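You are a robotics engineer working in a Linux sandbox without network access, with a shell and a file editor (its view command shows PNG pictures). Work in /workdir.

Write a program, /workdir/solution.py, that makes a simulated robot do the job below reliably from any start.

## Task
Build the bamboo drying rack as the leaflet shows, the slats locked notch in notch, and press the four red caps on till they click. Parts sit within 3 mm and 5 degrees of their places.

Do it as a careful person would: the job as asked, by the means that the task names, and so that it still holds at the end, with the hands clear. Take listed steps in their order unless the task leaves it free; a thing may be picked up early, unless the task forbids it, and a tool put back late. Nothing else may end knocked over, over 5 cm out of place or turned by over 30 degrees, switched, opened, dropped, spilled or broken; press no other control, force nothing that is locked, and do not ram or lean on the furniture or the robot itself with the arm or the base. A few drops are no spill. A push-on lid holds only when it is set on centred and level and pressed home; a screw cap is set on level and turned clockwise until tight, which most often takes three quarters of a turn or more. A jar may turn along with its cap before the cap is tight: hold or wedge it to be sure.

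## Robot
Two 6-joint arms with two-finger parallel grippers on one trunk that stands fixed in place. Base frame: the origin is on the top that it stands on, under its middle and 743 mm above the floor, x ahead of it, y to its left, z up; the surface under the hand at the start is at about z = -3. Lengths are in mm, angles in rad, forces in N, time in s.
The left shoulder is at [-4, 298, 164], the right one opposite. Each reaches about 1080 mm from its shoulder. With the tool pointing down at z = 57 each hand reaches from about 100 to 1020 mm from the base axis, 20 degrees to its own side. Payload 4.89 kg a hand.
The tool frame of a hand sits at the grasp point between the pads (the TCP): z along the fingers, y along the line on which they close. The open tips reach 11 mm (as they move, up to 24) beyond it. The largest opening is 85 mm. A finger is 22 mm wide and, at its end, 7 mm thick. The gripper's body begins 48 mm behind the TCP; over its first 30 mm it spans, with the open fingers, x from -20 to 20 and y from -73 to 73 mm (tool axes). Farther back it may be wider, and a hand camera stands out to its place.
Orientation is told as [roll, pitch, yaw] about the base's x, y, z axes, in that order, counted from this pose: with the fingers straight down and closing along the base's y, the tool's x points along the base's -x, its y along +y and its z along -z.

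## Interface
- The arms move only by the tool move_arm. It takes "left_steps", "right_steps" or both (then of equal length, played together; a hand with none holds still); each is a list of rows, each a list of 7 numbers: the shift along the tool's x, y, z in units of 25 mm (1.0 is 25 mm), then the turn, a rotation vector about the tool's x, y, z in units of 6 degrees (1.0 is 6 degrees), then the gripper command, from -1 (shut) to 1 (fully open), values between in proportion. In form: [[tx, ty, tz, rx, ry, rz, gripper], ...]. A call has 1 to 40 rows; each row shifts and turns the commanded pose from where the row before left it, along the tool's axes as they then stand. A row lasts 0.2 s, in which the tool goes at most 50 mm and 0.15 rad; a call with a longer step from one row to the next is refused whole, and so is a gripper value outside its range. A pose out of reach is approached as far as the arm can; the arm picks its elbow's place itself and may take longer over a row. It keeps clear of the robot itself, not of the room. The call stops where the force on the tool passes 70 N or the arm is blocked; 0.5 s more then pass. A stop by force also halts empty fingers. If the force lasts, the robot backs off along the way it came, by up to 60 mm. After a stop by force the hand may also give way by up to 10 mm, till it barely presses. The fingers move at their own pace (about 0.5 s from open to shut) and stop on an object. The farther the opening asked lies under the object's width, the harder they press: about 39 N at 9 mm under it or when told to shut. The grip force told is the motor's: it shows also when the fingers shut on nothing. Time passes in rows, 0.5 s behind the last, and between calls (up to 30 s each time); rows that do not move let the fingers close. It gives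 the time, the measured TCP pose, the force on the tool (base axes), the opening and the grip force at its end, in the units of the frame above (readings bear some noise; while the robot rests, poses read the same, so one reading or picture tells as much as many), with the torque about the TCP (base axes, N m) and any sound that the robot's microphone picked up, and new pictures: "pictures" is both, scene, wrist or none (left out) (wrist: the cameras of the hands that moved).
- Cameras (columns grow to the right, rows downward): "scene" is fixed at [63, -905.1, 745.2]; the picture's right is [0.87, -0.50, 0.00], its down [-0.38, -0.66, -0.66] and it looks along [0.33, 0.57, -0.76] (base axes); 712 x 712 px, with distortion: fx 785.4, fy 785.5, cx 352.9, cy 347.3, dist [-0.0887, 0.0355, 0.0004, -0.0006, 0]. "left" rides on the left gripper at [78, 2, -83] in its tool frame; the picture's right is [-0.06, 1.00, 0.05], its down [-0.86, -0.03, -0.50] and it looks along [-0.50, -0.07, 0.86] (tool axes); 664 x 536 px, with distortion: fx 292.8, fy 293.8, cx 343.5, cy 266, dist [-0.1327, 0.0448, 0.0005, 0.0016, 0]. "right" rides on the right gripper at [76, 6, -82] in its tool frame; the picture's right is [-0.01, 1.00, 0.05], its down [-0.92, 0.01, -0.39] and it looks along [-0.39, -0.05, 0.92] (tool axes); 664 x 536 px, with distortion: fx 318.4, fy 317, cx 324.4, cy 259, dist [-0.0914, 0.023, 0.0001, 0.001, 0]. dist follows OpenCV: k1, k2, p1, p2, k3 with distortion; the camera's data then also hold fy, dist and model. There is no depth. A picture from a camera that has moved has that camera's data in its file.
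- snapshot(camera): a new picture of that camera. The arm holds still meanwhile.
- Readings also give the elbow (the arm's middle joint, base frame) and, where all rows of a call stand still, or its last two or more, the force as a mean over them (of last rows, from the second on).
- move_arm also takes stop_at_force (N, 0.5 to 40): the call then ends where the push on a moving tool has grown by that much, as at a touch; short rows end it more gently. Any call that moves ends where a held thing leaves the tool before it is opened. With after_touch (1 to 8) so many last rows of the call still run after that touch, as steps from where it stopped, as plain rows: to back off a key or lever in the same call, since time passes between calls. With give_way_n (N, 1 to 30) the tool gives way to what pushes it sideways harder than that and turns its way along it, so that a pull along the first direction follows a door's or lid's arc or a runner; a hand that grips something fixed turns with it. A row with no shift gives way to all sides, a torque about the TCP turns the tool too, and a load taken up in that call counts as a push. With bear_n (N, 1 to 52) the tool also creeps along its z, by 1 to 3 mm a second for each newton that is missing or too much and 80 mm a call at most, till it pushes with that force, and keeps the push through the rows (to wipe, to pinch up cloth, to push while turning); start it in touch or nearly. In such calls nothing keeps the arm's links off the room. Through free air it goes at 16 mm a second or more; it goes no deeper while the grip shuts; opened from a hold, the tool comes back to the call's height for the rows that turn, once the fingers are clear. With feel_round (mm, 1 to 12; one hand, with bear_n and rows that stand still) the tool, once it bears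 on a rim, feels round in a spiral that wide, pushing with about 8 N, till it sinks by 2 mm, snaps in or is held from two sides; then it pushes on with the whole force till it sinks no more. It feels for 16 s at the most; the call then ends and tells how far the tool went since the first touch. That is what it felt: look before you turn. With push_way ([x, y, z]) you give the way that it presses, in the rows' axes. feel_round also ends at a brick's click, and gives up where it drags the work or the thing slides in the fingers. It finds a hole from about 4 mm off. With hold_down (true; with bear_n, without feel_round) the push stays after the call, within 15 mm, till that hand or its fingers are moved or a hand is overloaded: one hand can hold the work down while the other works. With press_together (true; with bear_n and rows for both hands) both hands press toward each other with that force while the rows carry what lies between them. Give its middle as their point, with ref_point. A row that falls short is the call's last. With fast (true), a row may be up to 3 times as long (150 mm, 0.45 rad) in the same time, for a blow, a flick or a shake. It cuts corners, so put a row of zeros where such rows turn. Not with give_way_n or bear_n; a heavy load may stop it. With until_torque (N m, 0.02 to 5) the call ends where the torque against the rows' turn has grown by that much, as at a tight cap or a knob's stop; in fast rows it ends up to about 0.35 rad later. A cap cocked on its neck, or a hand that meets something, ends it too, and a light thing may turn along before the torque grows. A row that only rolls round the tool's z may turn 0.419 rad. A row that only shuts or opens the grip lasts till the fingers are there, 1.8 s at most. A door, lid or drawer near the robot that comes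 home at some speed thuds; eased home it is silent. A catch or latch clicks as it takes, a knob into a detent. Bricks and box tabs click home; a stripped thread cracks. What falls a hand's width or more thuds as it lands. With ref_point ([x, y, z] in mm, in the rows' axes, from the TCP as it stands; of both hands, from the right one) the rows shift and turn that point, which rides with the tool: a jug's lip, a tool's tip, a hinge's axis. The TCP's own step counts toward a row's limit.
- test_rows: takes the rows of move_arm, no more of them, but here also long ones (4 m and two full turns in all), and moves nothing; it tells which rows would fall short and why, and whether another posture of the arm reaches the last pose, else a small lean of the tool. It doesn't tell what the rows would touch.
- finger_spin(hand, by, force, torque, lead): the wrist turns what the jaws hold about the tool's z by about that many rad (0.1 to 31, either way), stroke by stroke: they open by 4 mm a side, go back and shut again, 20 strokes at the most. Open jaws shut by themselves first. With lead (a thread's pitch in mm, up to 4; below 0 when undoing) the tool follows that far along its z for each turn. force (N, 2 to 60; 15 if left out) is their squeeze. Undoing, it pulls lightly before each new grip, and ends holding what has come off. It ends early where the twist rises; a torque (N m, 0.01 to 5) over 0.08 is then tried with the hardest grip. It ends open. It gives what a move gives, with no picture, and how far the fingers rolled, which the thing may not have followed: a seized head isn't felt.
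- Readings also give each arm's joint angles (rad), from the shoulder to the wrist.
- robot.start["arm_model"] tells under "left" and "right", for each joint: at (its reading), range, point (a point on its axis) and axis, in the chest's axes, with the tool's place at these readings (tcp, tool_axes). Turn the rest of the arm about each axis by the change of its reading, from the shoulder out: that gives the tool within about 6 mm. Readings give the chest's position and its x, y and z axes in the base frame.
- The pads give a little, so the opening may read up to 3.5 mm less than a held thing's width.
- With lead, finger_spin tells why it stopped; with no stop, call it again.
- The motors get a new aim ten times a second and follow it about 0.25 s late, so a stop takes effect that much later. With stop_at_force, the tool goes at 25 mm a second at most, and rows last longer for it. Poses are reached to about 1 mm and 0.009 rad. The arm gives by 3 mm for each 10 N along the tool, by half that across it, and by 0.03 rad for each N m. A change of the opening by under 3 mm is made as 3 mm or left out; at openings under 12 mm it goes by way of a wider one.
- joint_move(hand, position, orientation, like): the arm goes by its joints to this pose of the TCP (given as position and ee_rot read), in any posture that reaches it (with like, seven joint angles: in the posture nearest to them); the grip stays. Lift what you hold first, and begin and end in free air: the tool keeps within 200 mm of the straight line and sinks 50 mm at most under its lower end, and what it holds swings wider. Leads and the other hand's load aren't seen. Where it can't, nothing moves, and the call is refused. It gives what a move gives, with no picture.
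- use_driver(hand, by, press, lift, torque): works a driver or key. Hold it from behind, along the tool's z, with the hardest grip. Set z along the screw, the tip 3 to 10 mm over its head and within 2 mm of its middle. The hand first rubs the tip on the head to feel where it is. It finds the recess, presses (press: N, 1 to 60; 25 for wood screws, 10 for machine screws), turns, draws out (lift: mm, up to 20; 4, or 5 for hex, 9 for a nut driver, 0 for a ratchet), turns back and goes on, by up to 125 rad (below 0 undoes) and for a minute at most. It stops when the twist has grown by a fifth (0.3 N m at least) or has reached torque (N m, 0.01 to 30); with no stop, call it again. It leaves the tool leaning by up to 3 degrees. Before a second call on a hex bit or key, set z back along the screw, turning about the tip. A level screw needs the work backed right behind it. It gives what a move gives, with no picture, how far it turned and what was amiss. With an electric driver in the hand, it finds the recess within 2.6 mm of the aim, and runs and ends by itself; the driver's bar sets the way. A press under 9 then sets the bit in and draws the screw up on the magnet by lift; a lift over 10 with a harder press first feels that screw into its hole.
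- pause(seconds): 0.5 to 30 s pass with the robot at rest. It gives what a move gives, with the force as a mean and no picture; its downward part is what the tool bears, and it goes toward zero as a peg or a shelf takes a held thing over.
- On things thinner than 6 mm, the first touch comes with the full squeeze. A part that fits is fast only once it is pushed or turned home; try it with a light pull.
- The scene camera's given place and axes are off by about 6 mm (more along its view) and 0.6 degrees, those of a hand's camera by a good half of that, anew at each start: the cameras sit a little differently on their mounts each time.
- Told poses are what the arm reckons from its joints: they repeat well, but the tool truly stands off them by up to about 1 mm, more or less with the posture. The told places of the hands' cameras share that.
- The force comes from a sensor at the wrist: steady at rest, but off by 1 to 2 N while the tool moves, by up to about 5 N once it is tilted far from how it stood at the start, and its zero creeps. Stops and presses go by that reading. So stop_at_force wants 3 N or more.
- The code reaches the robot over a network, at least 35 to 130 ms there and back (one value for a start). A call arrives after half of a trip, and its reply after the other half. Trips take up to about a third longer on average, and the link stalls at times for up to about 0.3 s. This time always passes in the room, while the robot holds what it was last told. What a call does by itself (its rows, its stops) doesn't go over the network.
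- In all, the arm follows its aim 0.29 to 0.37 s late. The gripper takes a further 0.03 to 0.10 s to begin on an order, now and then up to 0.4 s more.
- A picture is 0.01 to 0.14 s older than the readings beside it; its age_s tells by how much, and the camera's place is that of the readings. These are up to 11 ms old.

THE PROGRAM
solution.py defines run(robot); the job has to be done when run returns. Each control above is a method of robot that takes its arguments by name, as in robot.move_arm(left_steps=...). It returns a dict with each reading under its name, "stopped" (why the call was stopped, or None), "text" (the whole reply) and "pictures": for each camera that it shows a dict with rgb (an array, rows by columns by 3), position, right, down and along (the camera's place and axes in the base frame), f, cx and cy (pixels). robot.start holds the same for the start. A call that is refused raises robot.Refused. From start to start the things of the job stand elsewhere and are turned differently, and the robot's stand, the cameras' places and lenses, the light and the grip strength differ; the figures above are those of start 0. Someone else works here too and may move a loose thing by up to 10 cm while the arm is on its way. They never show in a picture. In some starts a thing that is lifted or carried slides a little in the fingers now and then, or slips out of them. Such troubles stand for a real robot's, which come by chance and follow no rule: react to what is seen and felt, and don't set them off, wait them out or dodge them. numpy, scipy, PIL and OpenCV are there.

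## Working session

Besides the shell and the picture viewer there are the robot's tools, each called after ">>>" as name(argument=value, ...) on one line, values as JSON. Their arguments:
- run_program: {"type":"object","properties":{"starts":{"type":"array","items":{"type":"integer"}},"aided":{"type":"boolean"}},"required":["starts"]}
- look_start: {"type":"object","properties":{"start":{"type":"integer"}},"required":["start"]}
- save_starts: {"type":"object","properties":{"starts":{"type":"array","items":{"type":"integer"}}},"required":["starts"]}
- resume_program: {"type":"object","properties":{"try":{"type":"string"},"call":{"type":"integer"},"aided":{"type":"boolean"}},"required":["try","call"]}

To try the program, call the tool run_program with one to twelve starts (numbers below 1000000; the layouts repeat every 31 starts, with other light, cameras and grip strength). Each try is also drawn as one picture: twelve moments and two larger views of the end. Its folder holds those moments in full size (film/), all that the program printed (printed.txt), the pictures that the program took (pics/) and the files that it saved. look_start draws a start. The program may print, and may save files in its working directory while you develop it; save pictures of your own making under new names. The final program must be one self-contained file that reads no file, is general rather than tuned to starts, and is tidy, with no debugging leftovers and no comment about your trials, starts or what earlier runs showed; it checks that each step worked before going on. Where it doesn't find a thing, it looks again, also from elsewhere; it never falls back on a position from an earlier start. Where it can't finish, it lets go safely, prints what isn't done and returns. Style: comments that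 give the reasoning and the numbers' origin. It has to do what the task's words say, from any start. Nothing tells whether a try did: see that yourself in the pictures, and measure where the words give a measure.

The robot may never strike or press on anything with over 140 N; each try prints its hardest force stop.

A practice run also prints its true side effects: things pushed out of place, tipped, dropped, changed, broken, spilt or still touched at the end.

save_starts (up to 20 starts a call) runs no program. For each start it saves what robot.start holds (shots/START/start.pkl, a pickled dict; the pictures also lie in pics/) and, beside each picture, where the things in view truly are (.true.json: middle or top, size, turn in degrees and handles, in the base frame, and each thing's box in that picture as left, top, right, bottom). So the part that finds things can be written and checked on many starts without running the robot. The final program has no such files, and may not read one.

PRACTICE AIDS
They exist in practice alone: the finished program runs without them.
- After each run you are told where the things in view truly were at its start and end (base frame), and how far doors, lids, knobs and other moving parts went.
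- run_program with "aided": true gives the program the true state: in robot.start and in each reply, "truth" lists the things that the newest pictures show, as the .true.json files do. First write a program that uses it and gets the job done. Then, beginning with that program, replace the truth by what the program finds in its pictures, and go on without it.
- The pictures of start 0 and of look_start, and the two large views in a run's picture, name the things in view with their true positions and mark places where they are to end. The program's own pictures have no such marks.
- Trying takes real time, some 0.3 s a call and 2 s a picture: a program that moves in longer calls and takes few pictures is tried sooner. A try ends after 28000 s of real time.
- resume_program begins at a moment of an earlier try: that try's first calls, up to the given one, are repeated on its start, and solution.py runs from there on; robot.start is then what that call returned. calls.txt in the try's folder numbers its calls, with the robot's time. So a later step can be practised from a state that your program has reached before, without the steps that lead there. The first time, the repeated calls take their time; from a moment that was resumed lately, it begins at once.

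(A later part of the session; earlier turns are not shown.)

```bash
cd /workdir && cat src/b_vision.py
```

```text
# ------------------------------------------------------------------ pictures

def ramp(values, zero, one):
    return np.clip((values - zero) / (one - zero), 0, 1)


def hand_hulls(opening):
    """The gripper as convex pieces in the tool's frame: its palm, and per side a pad, the finger
    behind it and two links."""
    y, z = opening / 2, tip_reach(opening)
    side = [corners((-11, y, z - 38), (11, y + 7.5, z)),
            np.r_[corners((-8, y + 3, z - 19), (8, y + 12, z - 8)),
                  corners((-14, y + 1, z - 52), (14, y + 16, z - 38))],
            np.r_[corners((-19.5, y + 2, z - 50), (19.5, y + 13, z - 39)),
                  corners((-19.5, 8, -76), (19.5, 19, -72))],
            np.r_[corners((-14, y + 8, z - 52), (14, y + 16, z - 39)),
                  corners((-14, 30, -85), (14, 70, 2 * z - 98))]]
    return side + [hull * [1, -1, 1] for hull in side] + [corners((-37, -35, -72), (37, 35, -59))]


class Picture:
    """A hand camera's picture, freed of lens distortion, with its colours told from the table's."""

    BORDER = 50  # px added all round, to keep what the undistortion pushes outward

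    def __init__(self, data, hand, tool, opening, mount_error, grey=None):
        self.hand, self.tool = hand, tool
        self.told = np.eye(4)
        self.told[:3] = np.c_[data["right"], data["down"], data["along"], data["position"]]
        self.told[:3, :3] = Rotation.from_matrix(self.told[:3, :3]).as_matrix()
        self.pose = self.told @ mount_error
        self.focal = np.array([data["f"], data.get("fy", data["f"])])
        self.centre = np.array([data["cx"], data["cy"]]) + self.BORDER
        lens, pinhole = np.diag([*self.focal, 1]), np.diag([*self.focal, 1])
        lens[:2, 2], pinhole[:2, 2] = self.centre - self.BORDER, self.centre
        raw = np.asarray(data["rgb"], np.float32)
        rows, columns = raw.shape[:2]
        u, v = cv2.initUndistortRectifyMap(
            lens, np.array(data.get("dist", np.zeros(5)), float), None, pinhole,
            (columns + 2 * self.BORDER, rows + 2 * self.BORDER), cv2.CV_32FC1)
        self.rgb = cv2.remap(raw, u, v, cv2.INTER_CUBIC, borderMode=cv2.BORDER_REPLICATE).clip(0, 255)
        self.clear = (u > 2) & (u < columns - 3) & (v > 2) & (v < rows - 3)
        self.clear &= ~self.cover([apply(tool, hull) for hull in hand_hulls(opening)], 3)

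        # Logarithms of channel ratios stay the same in light and shade. The grey table's stand for
        # "no colour": they are the commonest in a camera's first view from high up, and are kept.
        soft = cv2.GaussianBlur(self.rgb, (0, 0), 0.8)
        red, green, blue = np.log(soft + 8).transpose(2, 0, 1)
        chroma = np.dstack([red - green, (red + green) / 2 - blue])
        if grey is None:
            sample = chroma[self.clear][::11]
            grey = np.median(sample, axis=0)
            for radius in (0.2, 0.12, 0.08, 0.06, 0.06):
                gap = norm(sample - grey)
                grey = sample[gap <= max(radius, gap.min())].mean(0)
        self.grey = grey
        self.redness, self.yellowness = (chroma - self.grey).transpose(2, 0, 1).copy()
        self.glare = soft[..., :2].min(2) > 235  # pale slats in full light lose their colour
        # Brightness and two colour differences, for finding edges.
        self.channels = self.rgb @ np.float32([[0.3, 1.5, 0.6], [0.6, -1.5, 0.6], [0.1, 0, -1.2]])

    @property
    def eye(self):
        return self.pose[:3, 3]

    def project(self, points):
        local = (points - self.eye) @ self.pose[:3, :3]
        return local[..., :2] / np.maximum(local[..., 2:], 5) * self.focal + self.centre

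    def cover(self, hulls, margin=0):
        """The pixels that these convex pieces cover."""
        mask = np.zeros(self.rgb.shape[:2], np.uint8)
        for hull in hulls:
            cv2.fillConvexPoly(mask, cv2.convexHull(self.project(hull).round().astype(np.int32)), 1)
        return cv2.dilate(mask, np.ones((2 * margin + 1,) * 2, np.uint8)) > 0

    def likeness(self, kind):
        """0 to 1 for each pixel: has it this kind's colour? The limits lie between the kinds'
        rednesses: green -0.2 to -0.05, bare bamboo 0 to 0.2, rails 0.25 to 0.5, caps from 0.45 on.
        Rails and caps overlap, and are told apart by their shapes."""
        red, yellow = self.redness, self.yellowness
        if kind == "cap":
            return ramp(red, 0.32, 0.46)
        if kind == "rail":
            return ramp(red - 0.2 * np.maximum(yellow, 0), 0.07, 0.17)
        if kind == "short":
            return ramp(yellow, 0.15, 0.35) * ramp(red, 0.01, -0.05)
        bamboo = ramp(yellow, 0.08, 0.22) * ramp(red, -0.06, -0.01) * ramp(red, 0.32, 0.22)
        return np.maximum(bamboo, self.glare) if kind == "long" else bamboo

    @staticmethod
    def sample(image, pixels):
        pixels = np.float32(pixels)
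        return cv2.remap(np.float32(image), pixels[..., 0], pixels[..., 1], cv2.INTER_LINEAR)


# ------------------------------------------------------------------ fitting a body to its edges

def outline(body, picture, others):
    """The body's edge points in view, their outward normals in the picture, and which of them
    stand against the background (the rest have more of the body behind them)."""
    if body.kind == "cap":
        skin = body.place(CAP_SKIN)
        skin = skin[cv2.convexHull(np.float32(picture.project(skin)), returnPoints=False)[:, 0]]
        steps = np.roll(skin, -1, axis=0) - skin
        points = np.concatenate([skin + share * steps for share in (0.25, 0.75)])
        along, outward = np.tile(steps / norm(steps)[:, None], (2, 1)), points - body.middle
        outward /= norm(outward)[:, None]
        against = np.ones(len(points), bool)
    else:
        points, first, second = EDGES[body.kind]
        points, first, second = body.place(points), *(n @ body.pose[:3, :3].T for n in (first, second))
        sight = picture.eye - points
        facing = np.array([(normal * sight).sum(1) > 0 for normal in (first, second)])
        keep = facing.any(0)
        keep[keep] = ~body.hides(picture.eye, points[keep])
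        points, along, outward = points[keep], np.cross(first, second)[keep], (first + second)[keep]
        behind = points + outward + (points - picture.eye) * 3
        against = ~facing.all(0)[keep] & ~body.hides(picture.eye, behind + outward * 3)
    pixels = picture.project(points)
    normals = (picture.project(points + 0.1 * along) - pixels)[:, ::-1] * [1, -1]
    stretch = norm(normals) * 10 * norm(points - picture.eye) / picture.focal[0]
    normals /= norm(normals)[:, None] + 1e-12
    normals *= np.where(((picture.project(points + 0.1 * outward) - pixels) * normals).sum(1) < 0, -1, 1)[:, None]
    flanks = pixels[:, None] + normals[:, None] * np.array([[-2.5], [2.5]])
    keep = stretch > 0.3  # an edge seen end on has no direction
    if len(points):
        keep &= picture.sample(picture.clear, flanks).min(1) > 0.99
    for other in others:
        keep &= ~other.hides(picture.eye, points) & ~other.hides(picture.eye, points + 1.5 * outward)
    return points[keep], normals[keep], against[keep]


def find_edges(picture, pixels, normals, reach, likeness=None):
    """How far along its normal each edge truly lies (px), and whether one was found there.

    With a likeness map it is the place where the body's colour ends, which is coarse but can't be
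    mistaken; without, it is the nearest sharp step in brightness or colour, to a tenth of a pixel."""
    offsets = np.arange(-reach - 3, reach + 3.25, 0.5)
    line = pixels[:, None] + normals[:, None] * offsets[:, None]
    sideways = (normals[:, ::-1] * [1, -1])[:, None]
    image = picture.channels if likeness is None else likeness
    profile = sum(picture.sample(image, line + k * sideways) for k in (-2, -1, 0, 1, 2)) / 5
    if likeness is None:
        step = norm(profile[:, 7:-5] - profile[:, 5:-7] + 0.5 * (profile[:, 8:-4] - profile[:, 4:-8]))
        step /= profile[..., 0].mean(1, keepdims=True) + 25
        least = 0.06  # about three times the grain
    else:
        sums = np.cumsum(profile, axis=1)
        step = (sums[:, 5:-7] + sums[:, 6:-6] - sums[:, :-12] - sums[:, 11:-1]) / 5
        least = 0.25
    offsets = offsets[6:-6]
    step = step * (picture.sample(picture.clear, line[:, 6:-6]) > 0.99)
    peaks = (step[:, 1:-1] >= step[:, :-2]) & (step[:, 1:-1] > step[:, 2:])
    best = (step[:, 1:-1] * peaks / (1 + (offsets[1:-1] / reach) ** 2)).argmax(1) + 1
    rows = np.arange(len(best))
    before, here, after = (step[rows, best + k] for k in (-1, 0, 1))
    between = np.clip(0.5 * (after - before) / np.maximum(2 * here - before - after, 1e-6), -1, 1)
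    return offsets[best] + 0.5 * between, peaks[rows, best - 1] & (here > least)


def edge_equations(body, picture, others, reach, by_colour):
    """Edge points, the px that each moves per mm of its shift, the px it should move, and if found."""
    points, normals, against = outline(body, picture, others)
    if by_colour:
        points, normals = points[against], normals[against]
    if not len(points):
        return points, points, np.zeros(0), np.zeros(0, bool)
    pixels = picture.project(points)
    slopes = np.stack([((picture.project(points + 0.01 * axis) - pixels) * normals).sum(1) * 100
                       for axis in np.eye(3)], axis=1)
    likeness = picture.likeness(body.kind) if by_colour else None
    return points, slopes, *find_edges(picture, pixels, normals, reach, likeness)


def twist_slopes(pose, points, slopes):
    """The px that the points move per shift along, and turn about, the axes of a pose."""
    return np.c_[slopes @ pose[:3, :3], np.cross(points - pose[:3, 3], slopes) @ pose[:3, :3]]


def twist(six):
    return shift(*six[:3]) @ turn(*six[3:6])


def untwist(pose):
    return np.r_[pose[:3, 3], rotvec(pose)]


EDGE_NOISE = 1.0  # px; well over one point's scatter, since points along an edge err together


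def solve(slopes, misses, found, reach, so_far, slack):
    """One robust least-squares step, with each unknown tied to its first value by its slack."""
    step = np.zeros(len(slack))
    for width in reach * np.array([2, 1, 0.5, 0.3, 0.2, 0.2]):
        weights = found / (1 + ((misses - slopes @ step) / width) ** 2) ** 2 / EDGE_NOISE ** 2
        normal = slopes.T @ (slopes * weights[:, None]) + np.diag(slack ** -2.0)
        step = np.linalg.solve(normal, slopes.T @ (weights * misses) - so_far / slack ** 2)
    return step, np.sqrt(np.diag(np.linalg.inv(normal)))


def fit(body, pictures, slack, others=(), reach=8, riders=(), pivot=(0, 0, 0)):
    """The body moved onto its edges in the pictures, searching from `reach` px down to 2.

    The slack tells how far it may shift along its own axes and turn about its pivot. Others may
    hide it. Riders, whose poses are given in the body's axes, lend it their edges."""
    first, body, slack, pivot = body, body.at(body.pose), np.asarray(slack, float), shift(*pivot)
    rounds = [(r, True) for r in (40, 24, 16, 8, 8, 4) if r <= reach] + [(3, False), (2, False), (2, False)]
    for reach, by_colour in rounds:
        group = [body] + [rider.at(body.pose @ rider.pose) for rider in riders]
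        equations = [edge_equations(member, picture, [*others, *(m for m in group if m is not member)], reach, by_colour)
                     for picture in pictures for member in group]
        points, slopes, misses, found = (np.concatenate(column) for column in zip(*equations))
        slopes = twist_slopes(body.pose @ pivot, points, slopes)
        so_far = untwist(inverse(first.pose @ pivot) @ body.pose @ pivot)
        trust = 0.3 if by_colour else 1.0  # colour edges are the coarser ones
        step, spread = solve(slopes, misses, found * trust, reach, so_far, slack)
        body.pose = body.pose @ pivot @ twist(step) @ inverse(pivot)
    hits = found & (abs(misses - slopes @ step) < 1.0)
    body.match, body.spread = hits.sum() / max(len(hits), 20), spread
    return body


def calibrate(frame, pictures, mount_errors, height_slack):
    """Fit the frame's pose and size, and the cameras' true places on the hands, to several views.

    The slacks are the robot's stated errors: a camera is told about 3 mm and 0.35 degrees off, and
    the arm reckons its own pose up to 1 mm off, differently in each posture."""
    hands, first = sorted({picture.hand for picture in pictures}), frame
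    frame, postures = frame.at(frame.pose), np.zeros((len(pictures), 6))
    mounts = np.array([untwist(mount_errors[hand]) for hand in hands])
    slack = np.r_[30, 30, height_slack, 0.001, 0.001, 0.2, 0.05, [3, 3, 3, 0.007, 0.007, 0.007] * len(hands),
                  [0.4, 0.4, 0.4, 0.001, 0.001, 0.001] * len(pictures)]
    for reach, by_colour in ((16, True), (8, True), (6, True), (3, False), (3, False), (2, False), (2, False)):
        blocks = []
        for index, picture in enumerate(pictures):
            points, slopes, misses, found = edge_equations(frame, picture, (), reach, by_colour)
            block = np.zeros((len(points), len(slack)))
            block[:, :6] = twist_slopes(frame.pose, points, slopes)
            block[:, 6] = ((points - frame.pose[:3, 3]) * slopes).sum(1) / frame.scale
            for column in (7 + 6 * hands.index(picture.hand), 7 + 6 * (len(hands) + index)):
                block[:, column:column + 6] = -twist_slopes(picture.pose, points, slopes)
            blocks.append((block, misses, found))
        slopes, misses, found = (np.concatenate(column) for column in zip(*blocks))
        so_far = np.r_[untwist(inverse(first.pose) @ frame.pose), frame.scale - first.scale,
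                       mounts.ravel(), postures.ravel()]
        step, spread = solve(slopes, misses, found, reach, so_far, slack)
        frame.pose, frame.scale = frame.pose @ twist(step), frame.scale + step[6]
        mounts += step[7:].reshape(-1, 6)[:len(hands)]
        postures += step[7:].reshape(-1, 6)[len(hands):]
        for picture, posture in zip(pictures, postures):
            picture.pose = picture.told @ twist(mounts[hands.index(picture.hand)] + posture)
    frame.match = np.mean(found & (abs(misses - slopes @ step) < 1.0))
    frame.spread = spread[:6]
    frame.postures = postures  #DEV
    return frame, {hand: twist(mount) for hand, mount in zip(hands, mounts)}


# ------------------------------------------------------------------ finding bodies

CELL = 2.0  # mm; the grid of the top-down maps


def top_down(picture, image, centre, radius, z, yaw=0.0):
    """The image as seen from straight above on the plane z; index [i, j] runs along the turned x, y."""
    steps = np.arange(-int(radius / CELL), int(radius / CELL) + 1) * CELL
    plane = inverse(picture.pose) @ flat(*centre, z, yaw) @ shift(steps[0], steps[0])
    camera = np.diag([*picture.focal, 1])
    camera[:2, 2] = picture.centre
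    homography = camera @ (plane[:3, [1, 0, 3]] * [CELL, CELL, 1])
    return cv2.warpPerspective(image, homography, (len(steps),) * 2,
                               flags=cv2.INTER_LINEAR | cv2.WARP_INVERSE_MAP), steps


def patch_sum(view, length, width):
    """The sum of a top-down map over a rectangle round each cell, and the rectangle's cell count."""
    cells = [int(round((side / CELL - 1) / 2)) * 2 + 1 for side in (width, length)]
    return cv2.boxFilter(view, -1, cells, normalize=False, borderType=cv2.BORDER_CONSTANT), np.prod(cells)


def band_mean(view, outer, inner):
    """The mean of a top-down map between two rectangles round each cell."""
    (a, many), (b, few) = patch_sum(view, *outer), patch_sum(view, *inner)
    return (a - b) / (many - few)


ALIKE = ({"frame", "long"}, {"short"}, {"rail", "cap"})  # kinds whose colours can be mistaken


def votes(picture, kind, known=()):
    """+1 where the picture shows this kind's colour, -1 where it doesn't, and 0 where it can't tell:
    where a known body may hide the part, or has that colour itself."""
    vote = (2 * picture.likeness(kind) - 1) * picture.clear
    for kinds in ALIKE:
        covered = picture.cover([hull for body in known if body.kind in kinds for hull in body.hulls()], 1)
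        vote[covered & ((vote < 0) | (kind in kinds))] = 0
    return np.float32(vote)


def find_frame(picture, table, scales, colours=("frame",), known=()):
    """The likeliest place of the frame, a ring of these colours with none just outside it, and its score."""
    image, best = np.max([votes(picture, kind, known) for kind in colours], axis=0), (-np.inf, None)
    for yaw in np.radians(np.arange(0, 180, 3)):
        view, steps = top_down(picture, image, picture.eye[:2], 420, table + 25, yaw)
        for scale in scales:
            outer = np.array(SIZE["frame"][:2]) * scale
            score = band_mean(view, outer, outer - 40 * scale) - 0.5 * band_mean(view, outer + 24, outer + 4)
            i, j = np.unravel_index(score.argmax(), score.shape)
            if score[i, j] > best[0]:
                pose = flat(*picture.eye[:2], table, yaw) @ shift(steps[i], steps[j])
                best = score[i, j], Body("frame", pose, scale)
    return best


def surround_score(view, length, width, height):
    """Per cell: the vote over a part's footprint there, less half of that round it. The band round
    it leaves room for the part's side, which shows in a slanting view."""
    inside, cells = patch_sum(view, length, width)
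    near = np.array([length, width]) + 0.6 * height
    return inside / cells - 0.5 * band_mean(view, near + 12, near)


def guesses(picture, image, kind, level, scale):
    """Where a picture's votes put parts of this kind, if they lie on the plane z = level."""
    length, width, height = np.array(SIZE[kind]) * scale
    along, depth = picture.pose[:3, 2], picture.eye[2] - level
    centre = picture.eye[:2] + along[:2] / -along[2] * depth
    if kind == "cap":
        length = width = 0.75 * width  # the square within its circle
    peaks = []
    for yaw in np.radians(np.arange(0, 1 if kind == "cap" else 180, 1.5)):
        view, steps = top_down(picture, image, centre, 0.9 * depth + 100, level + height / 2, yaw)
        score = surround_score(view, length, width, height)
        if score.max() > 0.55:
            for i, j in np.argwhere((score > 0.55) & (score >= cv2.dilate(score, np.ones((int(length / 3) + 5, 7), np.uint8)))):
                peaks.append((score[i, j], Body(kind, flat(*centre, level, yaw) @ shift(steps[i], steps[j]), scale)))
    return distinct(peaks)


def distinct(scored):
    """Of (score, part) pairs the best eight parts, without those in the place of a better one."""
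    parts = []
    for _, part in sorted(scored, key=lambda entry: -entry[0]):
        if len(parts) < 8 and not any(other.overlaps(part) for other in parts):
            parts.append(part)
    return parts


def triangulate(part, eye, pictures, images, table):
    """Move the part's ends along the lines of sight from the eye, and the part along itself, to where
    most pictures vote for it. Its match is then their vote: 1.5 at the most, 0.5 on a plain patch of colour."""
    rays = (eye - part.ends) / (eye - part.ends)[:, 2:]
    heights = table + np.array(list(itertools.product(range(7, 68, 4), repeat=2)), float)
    slides = np.arange(-24, 25, 4.0)
    if part.kind == "cap":
        heights, slides = heights[heights[:, 0] == heights[:, 1]], np.zeros(1)
    ends = part.ends + rays * (heights - part.ends[:, 2])[..., None]
    along = (ends[:, 1] - ends[:, 0]) / norm(ends[:, 1] - ends[:, 0])[:, None]
    middles = ends.mean(1)[:, None] + along[:, None] * slides[:, None]
    # Probes along its spine should show its colour, and a loop of them round it should not.
    length, width, _ = part.size
    spine = np.linspace(-1, 1, 24)[:, None] * [length / 2 - 4, 0]
    loop = ring(width / 2 + 10, 0)[:, :2] + ring(1, 0)[:, :2] * [(length - width) / 2, 0]
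    axes = np.stack([along, np.cross(UP, along)], axis=1)
    points = (middles[:, :, None] + (np.r_[spine, loop] @ axes)[:, None]).reshape(-1, 48, 3)
    cast, voters = np.sum([[picture.sample(layer, pixels) for layer in (image, picture.clear)]
                           for picture, image in zip(pictures, images) for pixels in [picture.project(points)]], axis=0)
    score = ((cast / np.maximum(voters, 2)) @ np.repeat([1, -0.5], 24) / 24).reshape(len(ends), -1)
    score -= (middles[..., 2] - table) / 1000  # in doubt, it lies low
    i, j = np.unravel_index(score.argmax(), score.shape)
    x, y, z = along[i]
    part = part.at(flat(*middles[i, j], np.arctan2(y, x)) @ turn(y=-np.arcsin(z)) @ shift(z=-part.size[2] / 2))
    part.match = score[i, j]
    return part


def sightings(pictures, kind, table, scale, known):
    """Where these pictures agree on parts of this kind, on the table or over it; the likeliest first."""
    images = [votes(picture, kind, known) for picture in pictures]
    found = [triangulate(guess, picture.eye, pictures, images, table)
             for picture, image in zip(pictures, images) for guess in guesses(picture, image, kind, table, scale)]
    return distinct((part.match, part) for part in found if part.match > 0.55)


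def shows_hole(cap, pictures):
    """Is the middle of the cap's top darker than its rim, as it is at the end that takes the peg?"""
    spots = cap.place([ring(1.5, SIZE["cap"][2]), ring(5.8, SIZE["cap"][2])])
    facing = [picture for picture in pictures
              if (picture.eye - cap.middle) @ cap.pose[:3, 2] > 0.4 * norm(picture.eye - cap.middle)]
    ratios = [np.divide(*picture.sample(picture.rgb[..., 0] + 8, picture.project(spots)).mean(1)) for picture in facing]
    cap.ratios = np.array(ratios)  #DEV
    return bool(ratios) and np.median(ratios) < 0.85


def identify(guess, pictures, table, others):
    """The part near a guess, fitted in whichever stance matches its edges best, flat on the table or not."""
    others = [other for other in others if other.gap(np.linspace(*guess.ends, 9)) < 50]
    views = [picture for picture in pictures if colour_share(guess, picture, others)[0] > 0.4] or pictures
    ways = {"cap": [(0, 0)] + [(1, yaw) for yaw in np.arange(6) * np.pi / 6],
            "rail": [(0, 0), (1, 0)]}.get(guess.kind, [(quarters, 0) for quarters in range(4)])
    fits = []
    for quarters, yaw in ways:
        footing = guess.footing(quarters)
        level = guess.at(flat(*guess.middle[:2], table, heading(guess.pose) + yaw) @ inverse(footing))
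        free = guess.at(guess.pose @ turn(z=yaw) @ inverse(footing))
        swivel = 0.05 if guess.kind != "cap" else 0.2 if quarters else 0.001
        tilts = [0.001, 0.001] if guess.kind == "cap" else [0.15, 0.1]
        for part, slack, doubt in ((level, [[15, 8, 0.3], [0.001, 0.001, swivel]], 0),
                                   (free, [[15, 8, 10], [*tilts, swivel]], 0.05)):
            part = fit(part, views, (slack @ abs(footing[:3, :3]).T).ravel(), others)
            fits.append((part.match - doubt - 0.03 * bool(quarters), part))
    part = max(fits, key=lambda entry: entry[0])[1]
    part.all = np.array([p.match for _, p in fits]) * 100  #DEV
    if part.kind == "cap" and shows_hole(part, views):
        part.pose = part.pose @ inverse(part.footing(2))
    return part


def colour_share(body, picture, others=()):
    """How much of the body's image has its colour, how much of a rim round it has, and how much
    of the body is in view."""
    skin = np.concatenate(body.hulls())
    if (((skin - picture.eye) @ picture.pose[:3, 2]) < 20).all():
        return 0.0, 0.0, 0.0
    area = picture.cover(body.hulls())
    open_view = picture.clear & ~picture.cover([hull for other in others for hull in other.hulls()])
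    rim = picture.cover(body.hulls(), 7) & ~picture.cover(body.hulls(), 3) & open_view
    likeness, seen = picture.likeness(body.kind), area & open_view
    if seen.sum() < 20 or not rim.any():
        return 0.0, 0.0, 0.0
    spine = picture.project(np.linspace(*body.ends, 21))
    return likeness[seen].mean(), likeness[rim].mean(), picture.sample(open_view, spine[None]).mean()


def shows(picture, part, others):
    """Does the picture show this part at this place, with its colour and with its edges?"""
    inside, rim, in_view = colour_share(part, picture, others)
    return (in_view > 0.4 and inside > 0.6 and rim < 0.6
            and fit(part, [picture], [0.7, 0.7, 0.7, 0.001, 0.005, 0.005], others, 3).match > 0.55)


SLOT_PITCH, POST_HALF_WIDTH, SHELF_DEPTH = 38.0, 20.0, 360.0  # the steel shelf, measured on pictures


def find_shelf(pictures, table):
    """The corner of the shelf beside the table, with x along its face; None if it isn't in view.

    Its posts bear a row of dark slots. Along a plumb line through a post, and nowhere else, the
    brightness beats with their pitch and in the same phase in every picture."""
    xs, ys = np.arange(150, 1000, 3.0), np.arange(-900, -350, 4.0)
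    zs = table + np.arange(48) * SLOT_PITCH / 8
    lines = np.stack(np.meshgrid(xs, ys, zs, indexing="ij"), axis=-1).reshape(len(xs), -1, 3)
    beats = []
    for picture in pictures:
        bright, clear = (picture.sample(image, picture.project(lines)).reshape(len(xs), len(ys), -1, 8)
                         for image in (np.log(picture.channels[..., 0] + 8), picture.clear))
        beat = (bright * np.exp(2j * np.pi * np.arange(8) / 8)).mean(-1) * (clear > 0.99).all(-1)
        beats.append(beat / np.maximum(abs(beat), 0.1))
    score = abs(np.mean(beats, axis=(0, 3)))
    # Slats lying side by side beat too, but not along one line only.
    narrow = score - np.minimum(np.roll(score, 5, axis=0), np.roll(score, -5, axis=0))
    posts = np.argwhere((score > 0.75) & (narrow > 0.5) & (score >= cv2.dilate(score, np.ones((31, 31), np.uint8))))
    if not len(posts):
        return None
    front = np.array([xs[posts[0, 0]], ys[posts[0, 1]]])
    yaws = np.linspace(-0.25, 0.25, 51)
    rear = front + np.multiply.outer(SHELF_DEPTH + np.arange(-12, 13, 3), np.c_[np.cos(yaws), np.sin(yaws)])
    rear = Picture.sample(score, ((rear - [xs[0], ys[0]]) / [3, 4])[..., ::-1]).max(0)
    yaw = yaws[rear.argmax()] if rear.max() > 0.45 else 0.2  # unseen, it is taken to slant toward the table
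    return flat(*front, 0, yaw) @ shift(x=-POST_HALF_WIDTH)
```

```bash
cd /workdir && cat src/c_arm.py src/z_dev.py
```

```text
# ------------------------------------------------------------------ the arms

OPEN = 85.0
ROW_SHIFT, ROW_TURN, MOST_ROWS = 25.0, np.radians(6), 40  # the units and the limit of move_arm
WRIST_OFFSET = 133.0  # the arm model puts the wrist this far to the side of the first joint
WRIST = (0, 0, -242)  # where the last two joints' axes meet, in the tool's frame
WRIST_ROOM = 250.0  # nearer to its own base than this, a low wrist meets the upper arm
LANE = 305.0  # x along which parts travel: half a rail (150) clear of the arms' bases (155)
SHOULDER = 200.0  # the radius within which an arm's shoulder swings round its base
BERTH = 8.0  # the least gap to the shelf, whose place is known to about 5 mm
STILL = 3  # rows of 0.2 s in which the arm, some 0.35 s late, comes to rest


class Trouble(Exception):
    """A step didn't work; the text says what was seen or felt."""


def upright(x, y, z, yaw):
    """A tool pose with the fingers straight down."""
    return flat(x, y, z, yaw) @ DOWN


def at_height(pose, z):
    return shift(z=z - pose[2, 3]) @ pose


class Arm:
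    """One arm with its gripper and camera, moved by poses in the base frame."""

    def __init__(self, robot, hand):
        self.robot, self.hand, self.reply = robot, hand, robot.start
        self.side = 1 if hand == "left" else -1
        self.base = np.add(robot.start["arm_model"][hand]["point"][0], robot.start["chest position"])[:2]
        self.parking = upright(300, 380 * self.side, 560, 0)  # high enough for the other wrist to pass below
        self.aim = self.tool  # the commanded pose, from which the next row counts
        self.asked = OPEN
        self.held = None  # the part in the fingers, in the tool's frame
        self.shelf = None  # the corner of the shelf beside the table
        self.clicked = False  # whether a snap has been heard since this was last cleared
        self.mount_error, self.grey = np.eye(4), None  # what is learnt about the camera
        self.mount = inverse(self.tool) @ self.picture().told  # the camera in the tool's frame

    def reading(self, name):
        return np.array(self.reply[f"{self.hand}_{name}"], float)

    @property
    def tool(self):
        pose = shift(*self.reading("position"))
        pose[:3, :3] = Rotation.from_euler("xyz", self.reading("ee_rot")).as_matrix()
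        return pose @ DOWN

    @property
    def opening(self):
        return float(self.reading("gripper_width").clip(0, OPEN))

    @property
    def load(self):
        """The held part in the base frame."""
        return self.held.at(self.tool @ self.held.pose)

    def picture(self):
        return Picture(self.reply["pictures"][self.hand], self.hand, self.tool, self.opening,
                       self.mount_error, self.grey)

    def easy_yaw(self, pose):
        """The yaw at which the last joint stands in the middle of its range, at this pose's place."""
        dx, dy = apply(pose, WRIST)[:2] - self.base
        return np.arctan2(dy, dx) + self.side * np.arcsin(min(1, WRIST_OFFSET / np.hypot(dx, dy)))

    def wrist_turn(self, pose):
        return wrap(heading(pose @ DOWN) - self.easy_yaw(pose))

    def yaw(self, pose):
        """A pose's yaw, counted so that going from one to another never passes the last joint's end."""
        return self.easy_yaw(pose) + self.wrist_turn(pose)

    def wrist_radius(self, pose):
        return norm(apply(pose, WRIST)[:2] - self.base)

    def balls(self, pose):
        """The arm at this tool pose as centres and radii: its forearm, the three wrist joints, the flange,
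        the palm, the knuckles and the camera. The wrist's links are 100 and 127 long in the arm model."""
        ahead, left = turn(z=self.easy_yaw(pose))[:3, :2].T
        link = np.cross(pose[:3, 2], left)
        middle = apply(pose, WRIST) - 100 * link / norm(link)
        outer = middle + 127 * self.side * left
        hand = [WRIST, (0, 0, -150), (0, 0, -90), (0, 45, -75), (0, -45, -75), self.mount[:3, 3]]
        centres = np.vstack([outer - np.outer((200, 150, 100, 50, 0), ahead), middle, apply(pose, hand)])
        return centres, np.array([45, 45, 45, 45, 63, 50, 50, 42, 42, 30, 30, 35])

    def berth(self, pose):
        """How far the arm keeps off the shelf and the other arm's shoulder, seen from above."""
        centres, radii = self.balls(pose)
        gaps = norm(centres[:, :2] - self.base * [1, -1]) - SHOULDER
        if self.shelf is not None:
            along, off, _ = apply(inverse(self.shelf), centres).T
            gaps = np.minimum(gaps, np.hypot(np.minimum(along, 0), np.maximum(off, 0)))
        return (gaps - radii).min()

    def path(self, start, goals, pace, turn_pace):
        """Poses along straight lines through the goals, at most so many mm and rad apart."""
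        poses = [start]
        for goal in goals:
            start = poses[-1]
            yaws = self.yaw(start), self.yaw(goal)
            leans = [turn(z=-yaw) @ turn(*rotvec(pose)) for yaw, pose in zip(yaws, (start, goal))]
            way, swing, lean = goal[:3, 3] - start[:3, 3], yaws[1] - yaws[0], rotvec(leans[0].T @ leans[1])
            count = int(np.ceil(max(norm(way) / pace, (abs(swing) + norm(lean)) / turn_pace) - 1e-6))
            poses += [shift(*start[:3, 3] + share * way) @ turn(z=yaws[0] + share * swing) @ leans[0] @ turn(*share * lean)
                      for share in np.arange(1, count + 1) / max(count, 1)]
        return poses

    def route(self, goal):
        """Waypoints to a goal: up, along the lane and down.

        The lane runs as near the robot as its own body allows, which keeps hand and load off the
        leaflets at the back of the table."""
        z, load = max(self.aim[2, 3], goal[2, 3]), self.held.pose if self.held else np.eye(4)
        start, end = at_height(self.aim, z), at_height(goal, z)
        if norm((end - start)[:2, 3]) < 130 and abs(self.yaw(end) - self.yaw(start)) < 0.5:
            return [start, end, goal]
        straight, bends = self.path(start, [end], 85, 0.42), []
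        for pose, yaw in zip(straight, np.linspace(self.yaw(start), self.yaw(end), len(straight))):
            choices = [shift(x=LANE - (pose @ load)[0, 3] + dx) @ pose for dx in sorted(range(-150, 151, 10), key=abs)]
            pose = max(choices, key=lambda choice: min(
                0, self.wrist_radius(choice) - WRIST_ROOM, self.berth(choice) - 3 * BERTH))
            wrist_turn = yaw - self.easy_yaw(pose)
            bends.append(turn_about(pose[:3, 3], z=np.clip(wrist_turn, -2.9, 2.9) - wrist_turn) @ pose)
        return [start, *bends, end, goal]

    def rows(self, poses):
        units = np.repeat([ROW_SHIFT, ROW_TURN], 3)
        steps = [untwist(inverse(a) @ b) / units for a, b in zip(poses, poses[1:])]
        return {f"{self.hand}_steps": [[*step.tolist(), float(2 * self.asked / OPEN - 1)] for step in steps]}

    def can_follow(self, goals):
        """Does the way through these goals keep off the shelf and the robot, and stay in reach?"""
        if min(map(self.berth, self.path(goals[0], goals[1:], 25, 0.2))) < min(BERTH, self.berth(self.aim) - 3):
            return False
        poses = self.path(self.aim, goals, 150, 0.8) + [goals[-1]]
        return "short" not in self.robot.test_rows(**self.rows(poses[:MOST_ROWS + 1]))["text"]

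    def move(self, goals=(), pace=45.0, still=0, **options):
        """Go through the goals at `pace` mm a row. Gives why the arm stopped early, if it did."""
        poses = self.path(self.aim, goals, pace, 0.14)
        poses += poses[-1:] * max(still, 2 - len(poses))
        pictures = options.pop("pictures", "none")
        while len(poses) > 1:
            now, poses = poses[:MOST_ROWS + 1], poses[MOST_ROWS:]
            try:
                self.reply = self.robot.move_arm(**self.rows(now), **options,
                                                 pictures="none" if len(poses) > 1 else pictures)
            except self.robot.Refused as refusal:
                raise Trouble(f"a move was refused: {refusal}") from refusal
            self.aim = now[-1]
            self.clicked |= any(word in str(self.reply.get("heard")) for word in ("snap", "click"))
            if self.reply["stopped"] or "bear_n" in options:
                self.aim, poses = self.tool, []
            if self.held and self.opening < 5:
                self.held = None
                raise Trouble("the part has slipped out of the fingers")
        return self.reply["stopped"]

    def go(self, *goals, **options):
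        """A move through free air, where any stop is trouble."""
        for _ in range(2):
            stopped = self.move(goals, **options)
            if stopped:
                raise Trouble(f"the {self.hand} arm stopped: {stopped}")
            miss = untwist(inverse(self.tool) @ self.aim)
            if norm(miss[:3]) < 3 and norm(miss[3:]) < 0.03:
                return
            # After a touch or a press the commanded pose is known only roughly; free air shows it.
            goals, self.aim = [self.aim], self.tool
        raise Trouble(f"the {self.hand} arm fell short")

    def trim(self, goal):
        """Bring both ends of the held part to where the goal puts them, as far as the arm's 1 mm steps allow."""
        self.go(goal, pace=10, still=STILL)
        for _ in range(4):
            miss = apply(goal, self.held.ends) - self.load.ends
            say('   trim', (miss @ self.load.pose[:3, :2]).ravel())  #DEV
            if (abs(miss @ self.load.pose[:3, :2]) < (0.5, 0.8)).all():  # the play lengthwise, and across
                break
            lean = turn_about(self.load.middle, *0.7 * rotvec(goal @ inverse(self.tool)))
            self.go(shift(*0.8 * miss.mean(0)) @ lean @ self.aim, still=STILL)

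    def look(self, *goals, **options):
        self.go(*goals, still=STILL, pictures="wrist", **options)
        picture = self.picture()
        if self.grey is None:
            self.grey = picture.grey
        return picture

    def grip(self, opening):
        self.asked = float(np.clip(opening, 0, OPEN))
        self.move(still=STILL)

    def feel(self, goal, force, pace=1.0):
        """Creep to the goal unless something pushes back that hard. At 1 mm a row the arm's delay
        carries it on by under 2 mm, which adds about 5 N."""
        return self.move([goal], pace=pace, still=2, stop_at_force=force)

    def bear_down(self, force, rows, **options):
        self.move(still=rows, bear_n=force, push_way=(-UP @ self.aim[:3, :3]).tolist(), **options)

    def viewpoint(self, x, y, z, yaw, slant):
        """The tool pose that puts the camera at x, y, z, looking `slant` off the plumb line toward `yaw`."""
        along = self.mount[:3, 2]
        pose = turn(z=yaw) @ turn(y=np.arctan2(-along[0], along[2]) - slant) @ DOWN
        return shift(*np.array([x, y, z]) - (pose @ self.mount)[:3, 3]) @ pose
import pickle, time
MR = np.array([1, 1, 1, 1e3, 1e3, 1e3])
REC = []; JOB = []
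DROP = dict(long=.3, short=.3, rail=.5, cap=.4, max=7, gap=90)
def say(*things):
    def f(t):
        if isinstance(t, (float, np.floating)): return '%.2f' % t
        if isinstance(t, np.ndarray): return '[' + ' '.join('%.1f' % v for v in t.ravel()) + ']'
        if isinstance(t, tuple): return '(' + ' '.join(map(f, t)) + ')'
        return str(t)
    line = ' '.join(['#%d' % (REC[0].n if REC else 0), *map(f, things)])
    if REC and REC[0].file: REC[0].lines.append(line)
    else: print(line)
def dump(picture, bodies):
    if REC: REC[0].put(('fit', getattr(picture, 'n', REC[0].n), picture.hand, picture.pose, [(b.kind, b.pose, b.scale) for b in bodies]))
class Recorder:
    def __init__(s, robot):
        s.robot, s.start, s.Refused, s.n = robot, robot.start, robot.Refused, 0
        s.rng = np.random.default_rng(int(abs(sum(robot.start['right_position'])) * 10)); s.drops = 0; s.last = -999
        REC[:] = [s]; s.lines = []; s.t0 = time.time(); s.file = None if type(robot).__name__ == 'Replay' else open('rec.pkl', 'wb'); s.put(('call', 0, 'start', {}, robot.start))
    def close(s):
        say('real time', time.time() - s.t0, 'cpu', time.process_time())
        if s.file: s.file.close(); open('say.txt', 'w').write('\n'.join(s.lines) + '\n')
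    def put(s, x):
        if s.file: pickle.dump(x, s.file); s.file.flush()
    def __getattr__(s, name):
        def call(**k):
            h = 'left' if 'left_steps' in k else 'right'; rows = k.get(h + '_steps'); arm = JOB and JOB[0].arms[h]
            if name == 'move_arm' and arm and arm.held and len(rows) > 8 and 'stop_at_force' not in k and not hasattr(arm.held, 'tried') and not arm.held.match:
                arm.held.tried = True
                if s.rng.random() < DROP.get(arm.held.kind, 0) and s.drops < DROP['max'] and s.n > s.last + DROP['gap']:
                    s.drops += 1; s.last = s.n; i = int(s.rng.integers(2, max(4, len(rows) - 3)))
                    g = 2 * (arm.opening + 6) / 85 - 1
                    raw(**{h + '_steps': rows[:i] + [r[:6] + [g] for r in rows[i:i + 2]]})
                    say('DROP', arm.held.kind, i, len(rows))
                    return dict(raw(**{h + '_steps': [[0.] * 6 + [g]] + [[0.] * 6 + [-1.]] * 3}), stopped='dropped')
            return raw(**k)
        def raw(**k):
            r = getattr(s.robot, name)(**k); s.n += 1
            q = dict(r); q['pictures'] = {c: {a: b for a, b in p.items() if a != 'rgb'} for c, p in (r.get('pictures') or {}).items()}
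            s.put(('call', s.n, name, k, q))
            if name != 'test_rows':
                extra = [l for l in r['text'].split('\n') if not l.startswith(('t:', 'left', 'right', 'chest', 'stops so')) and 'pics/' not in l]
                if extra and not ('stop_at_force' in k and len(extra) == 1 and 'changed by as much' in extra[0]): say('   !', r.get('t'), extra)
            return r
        return call
```

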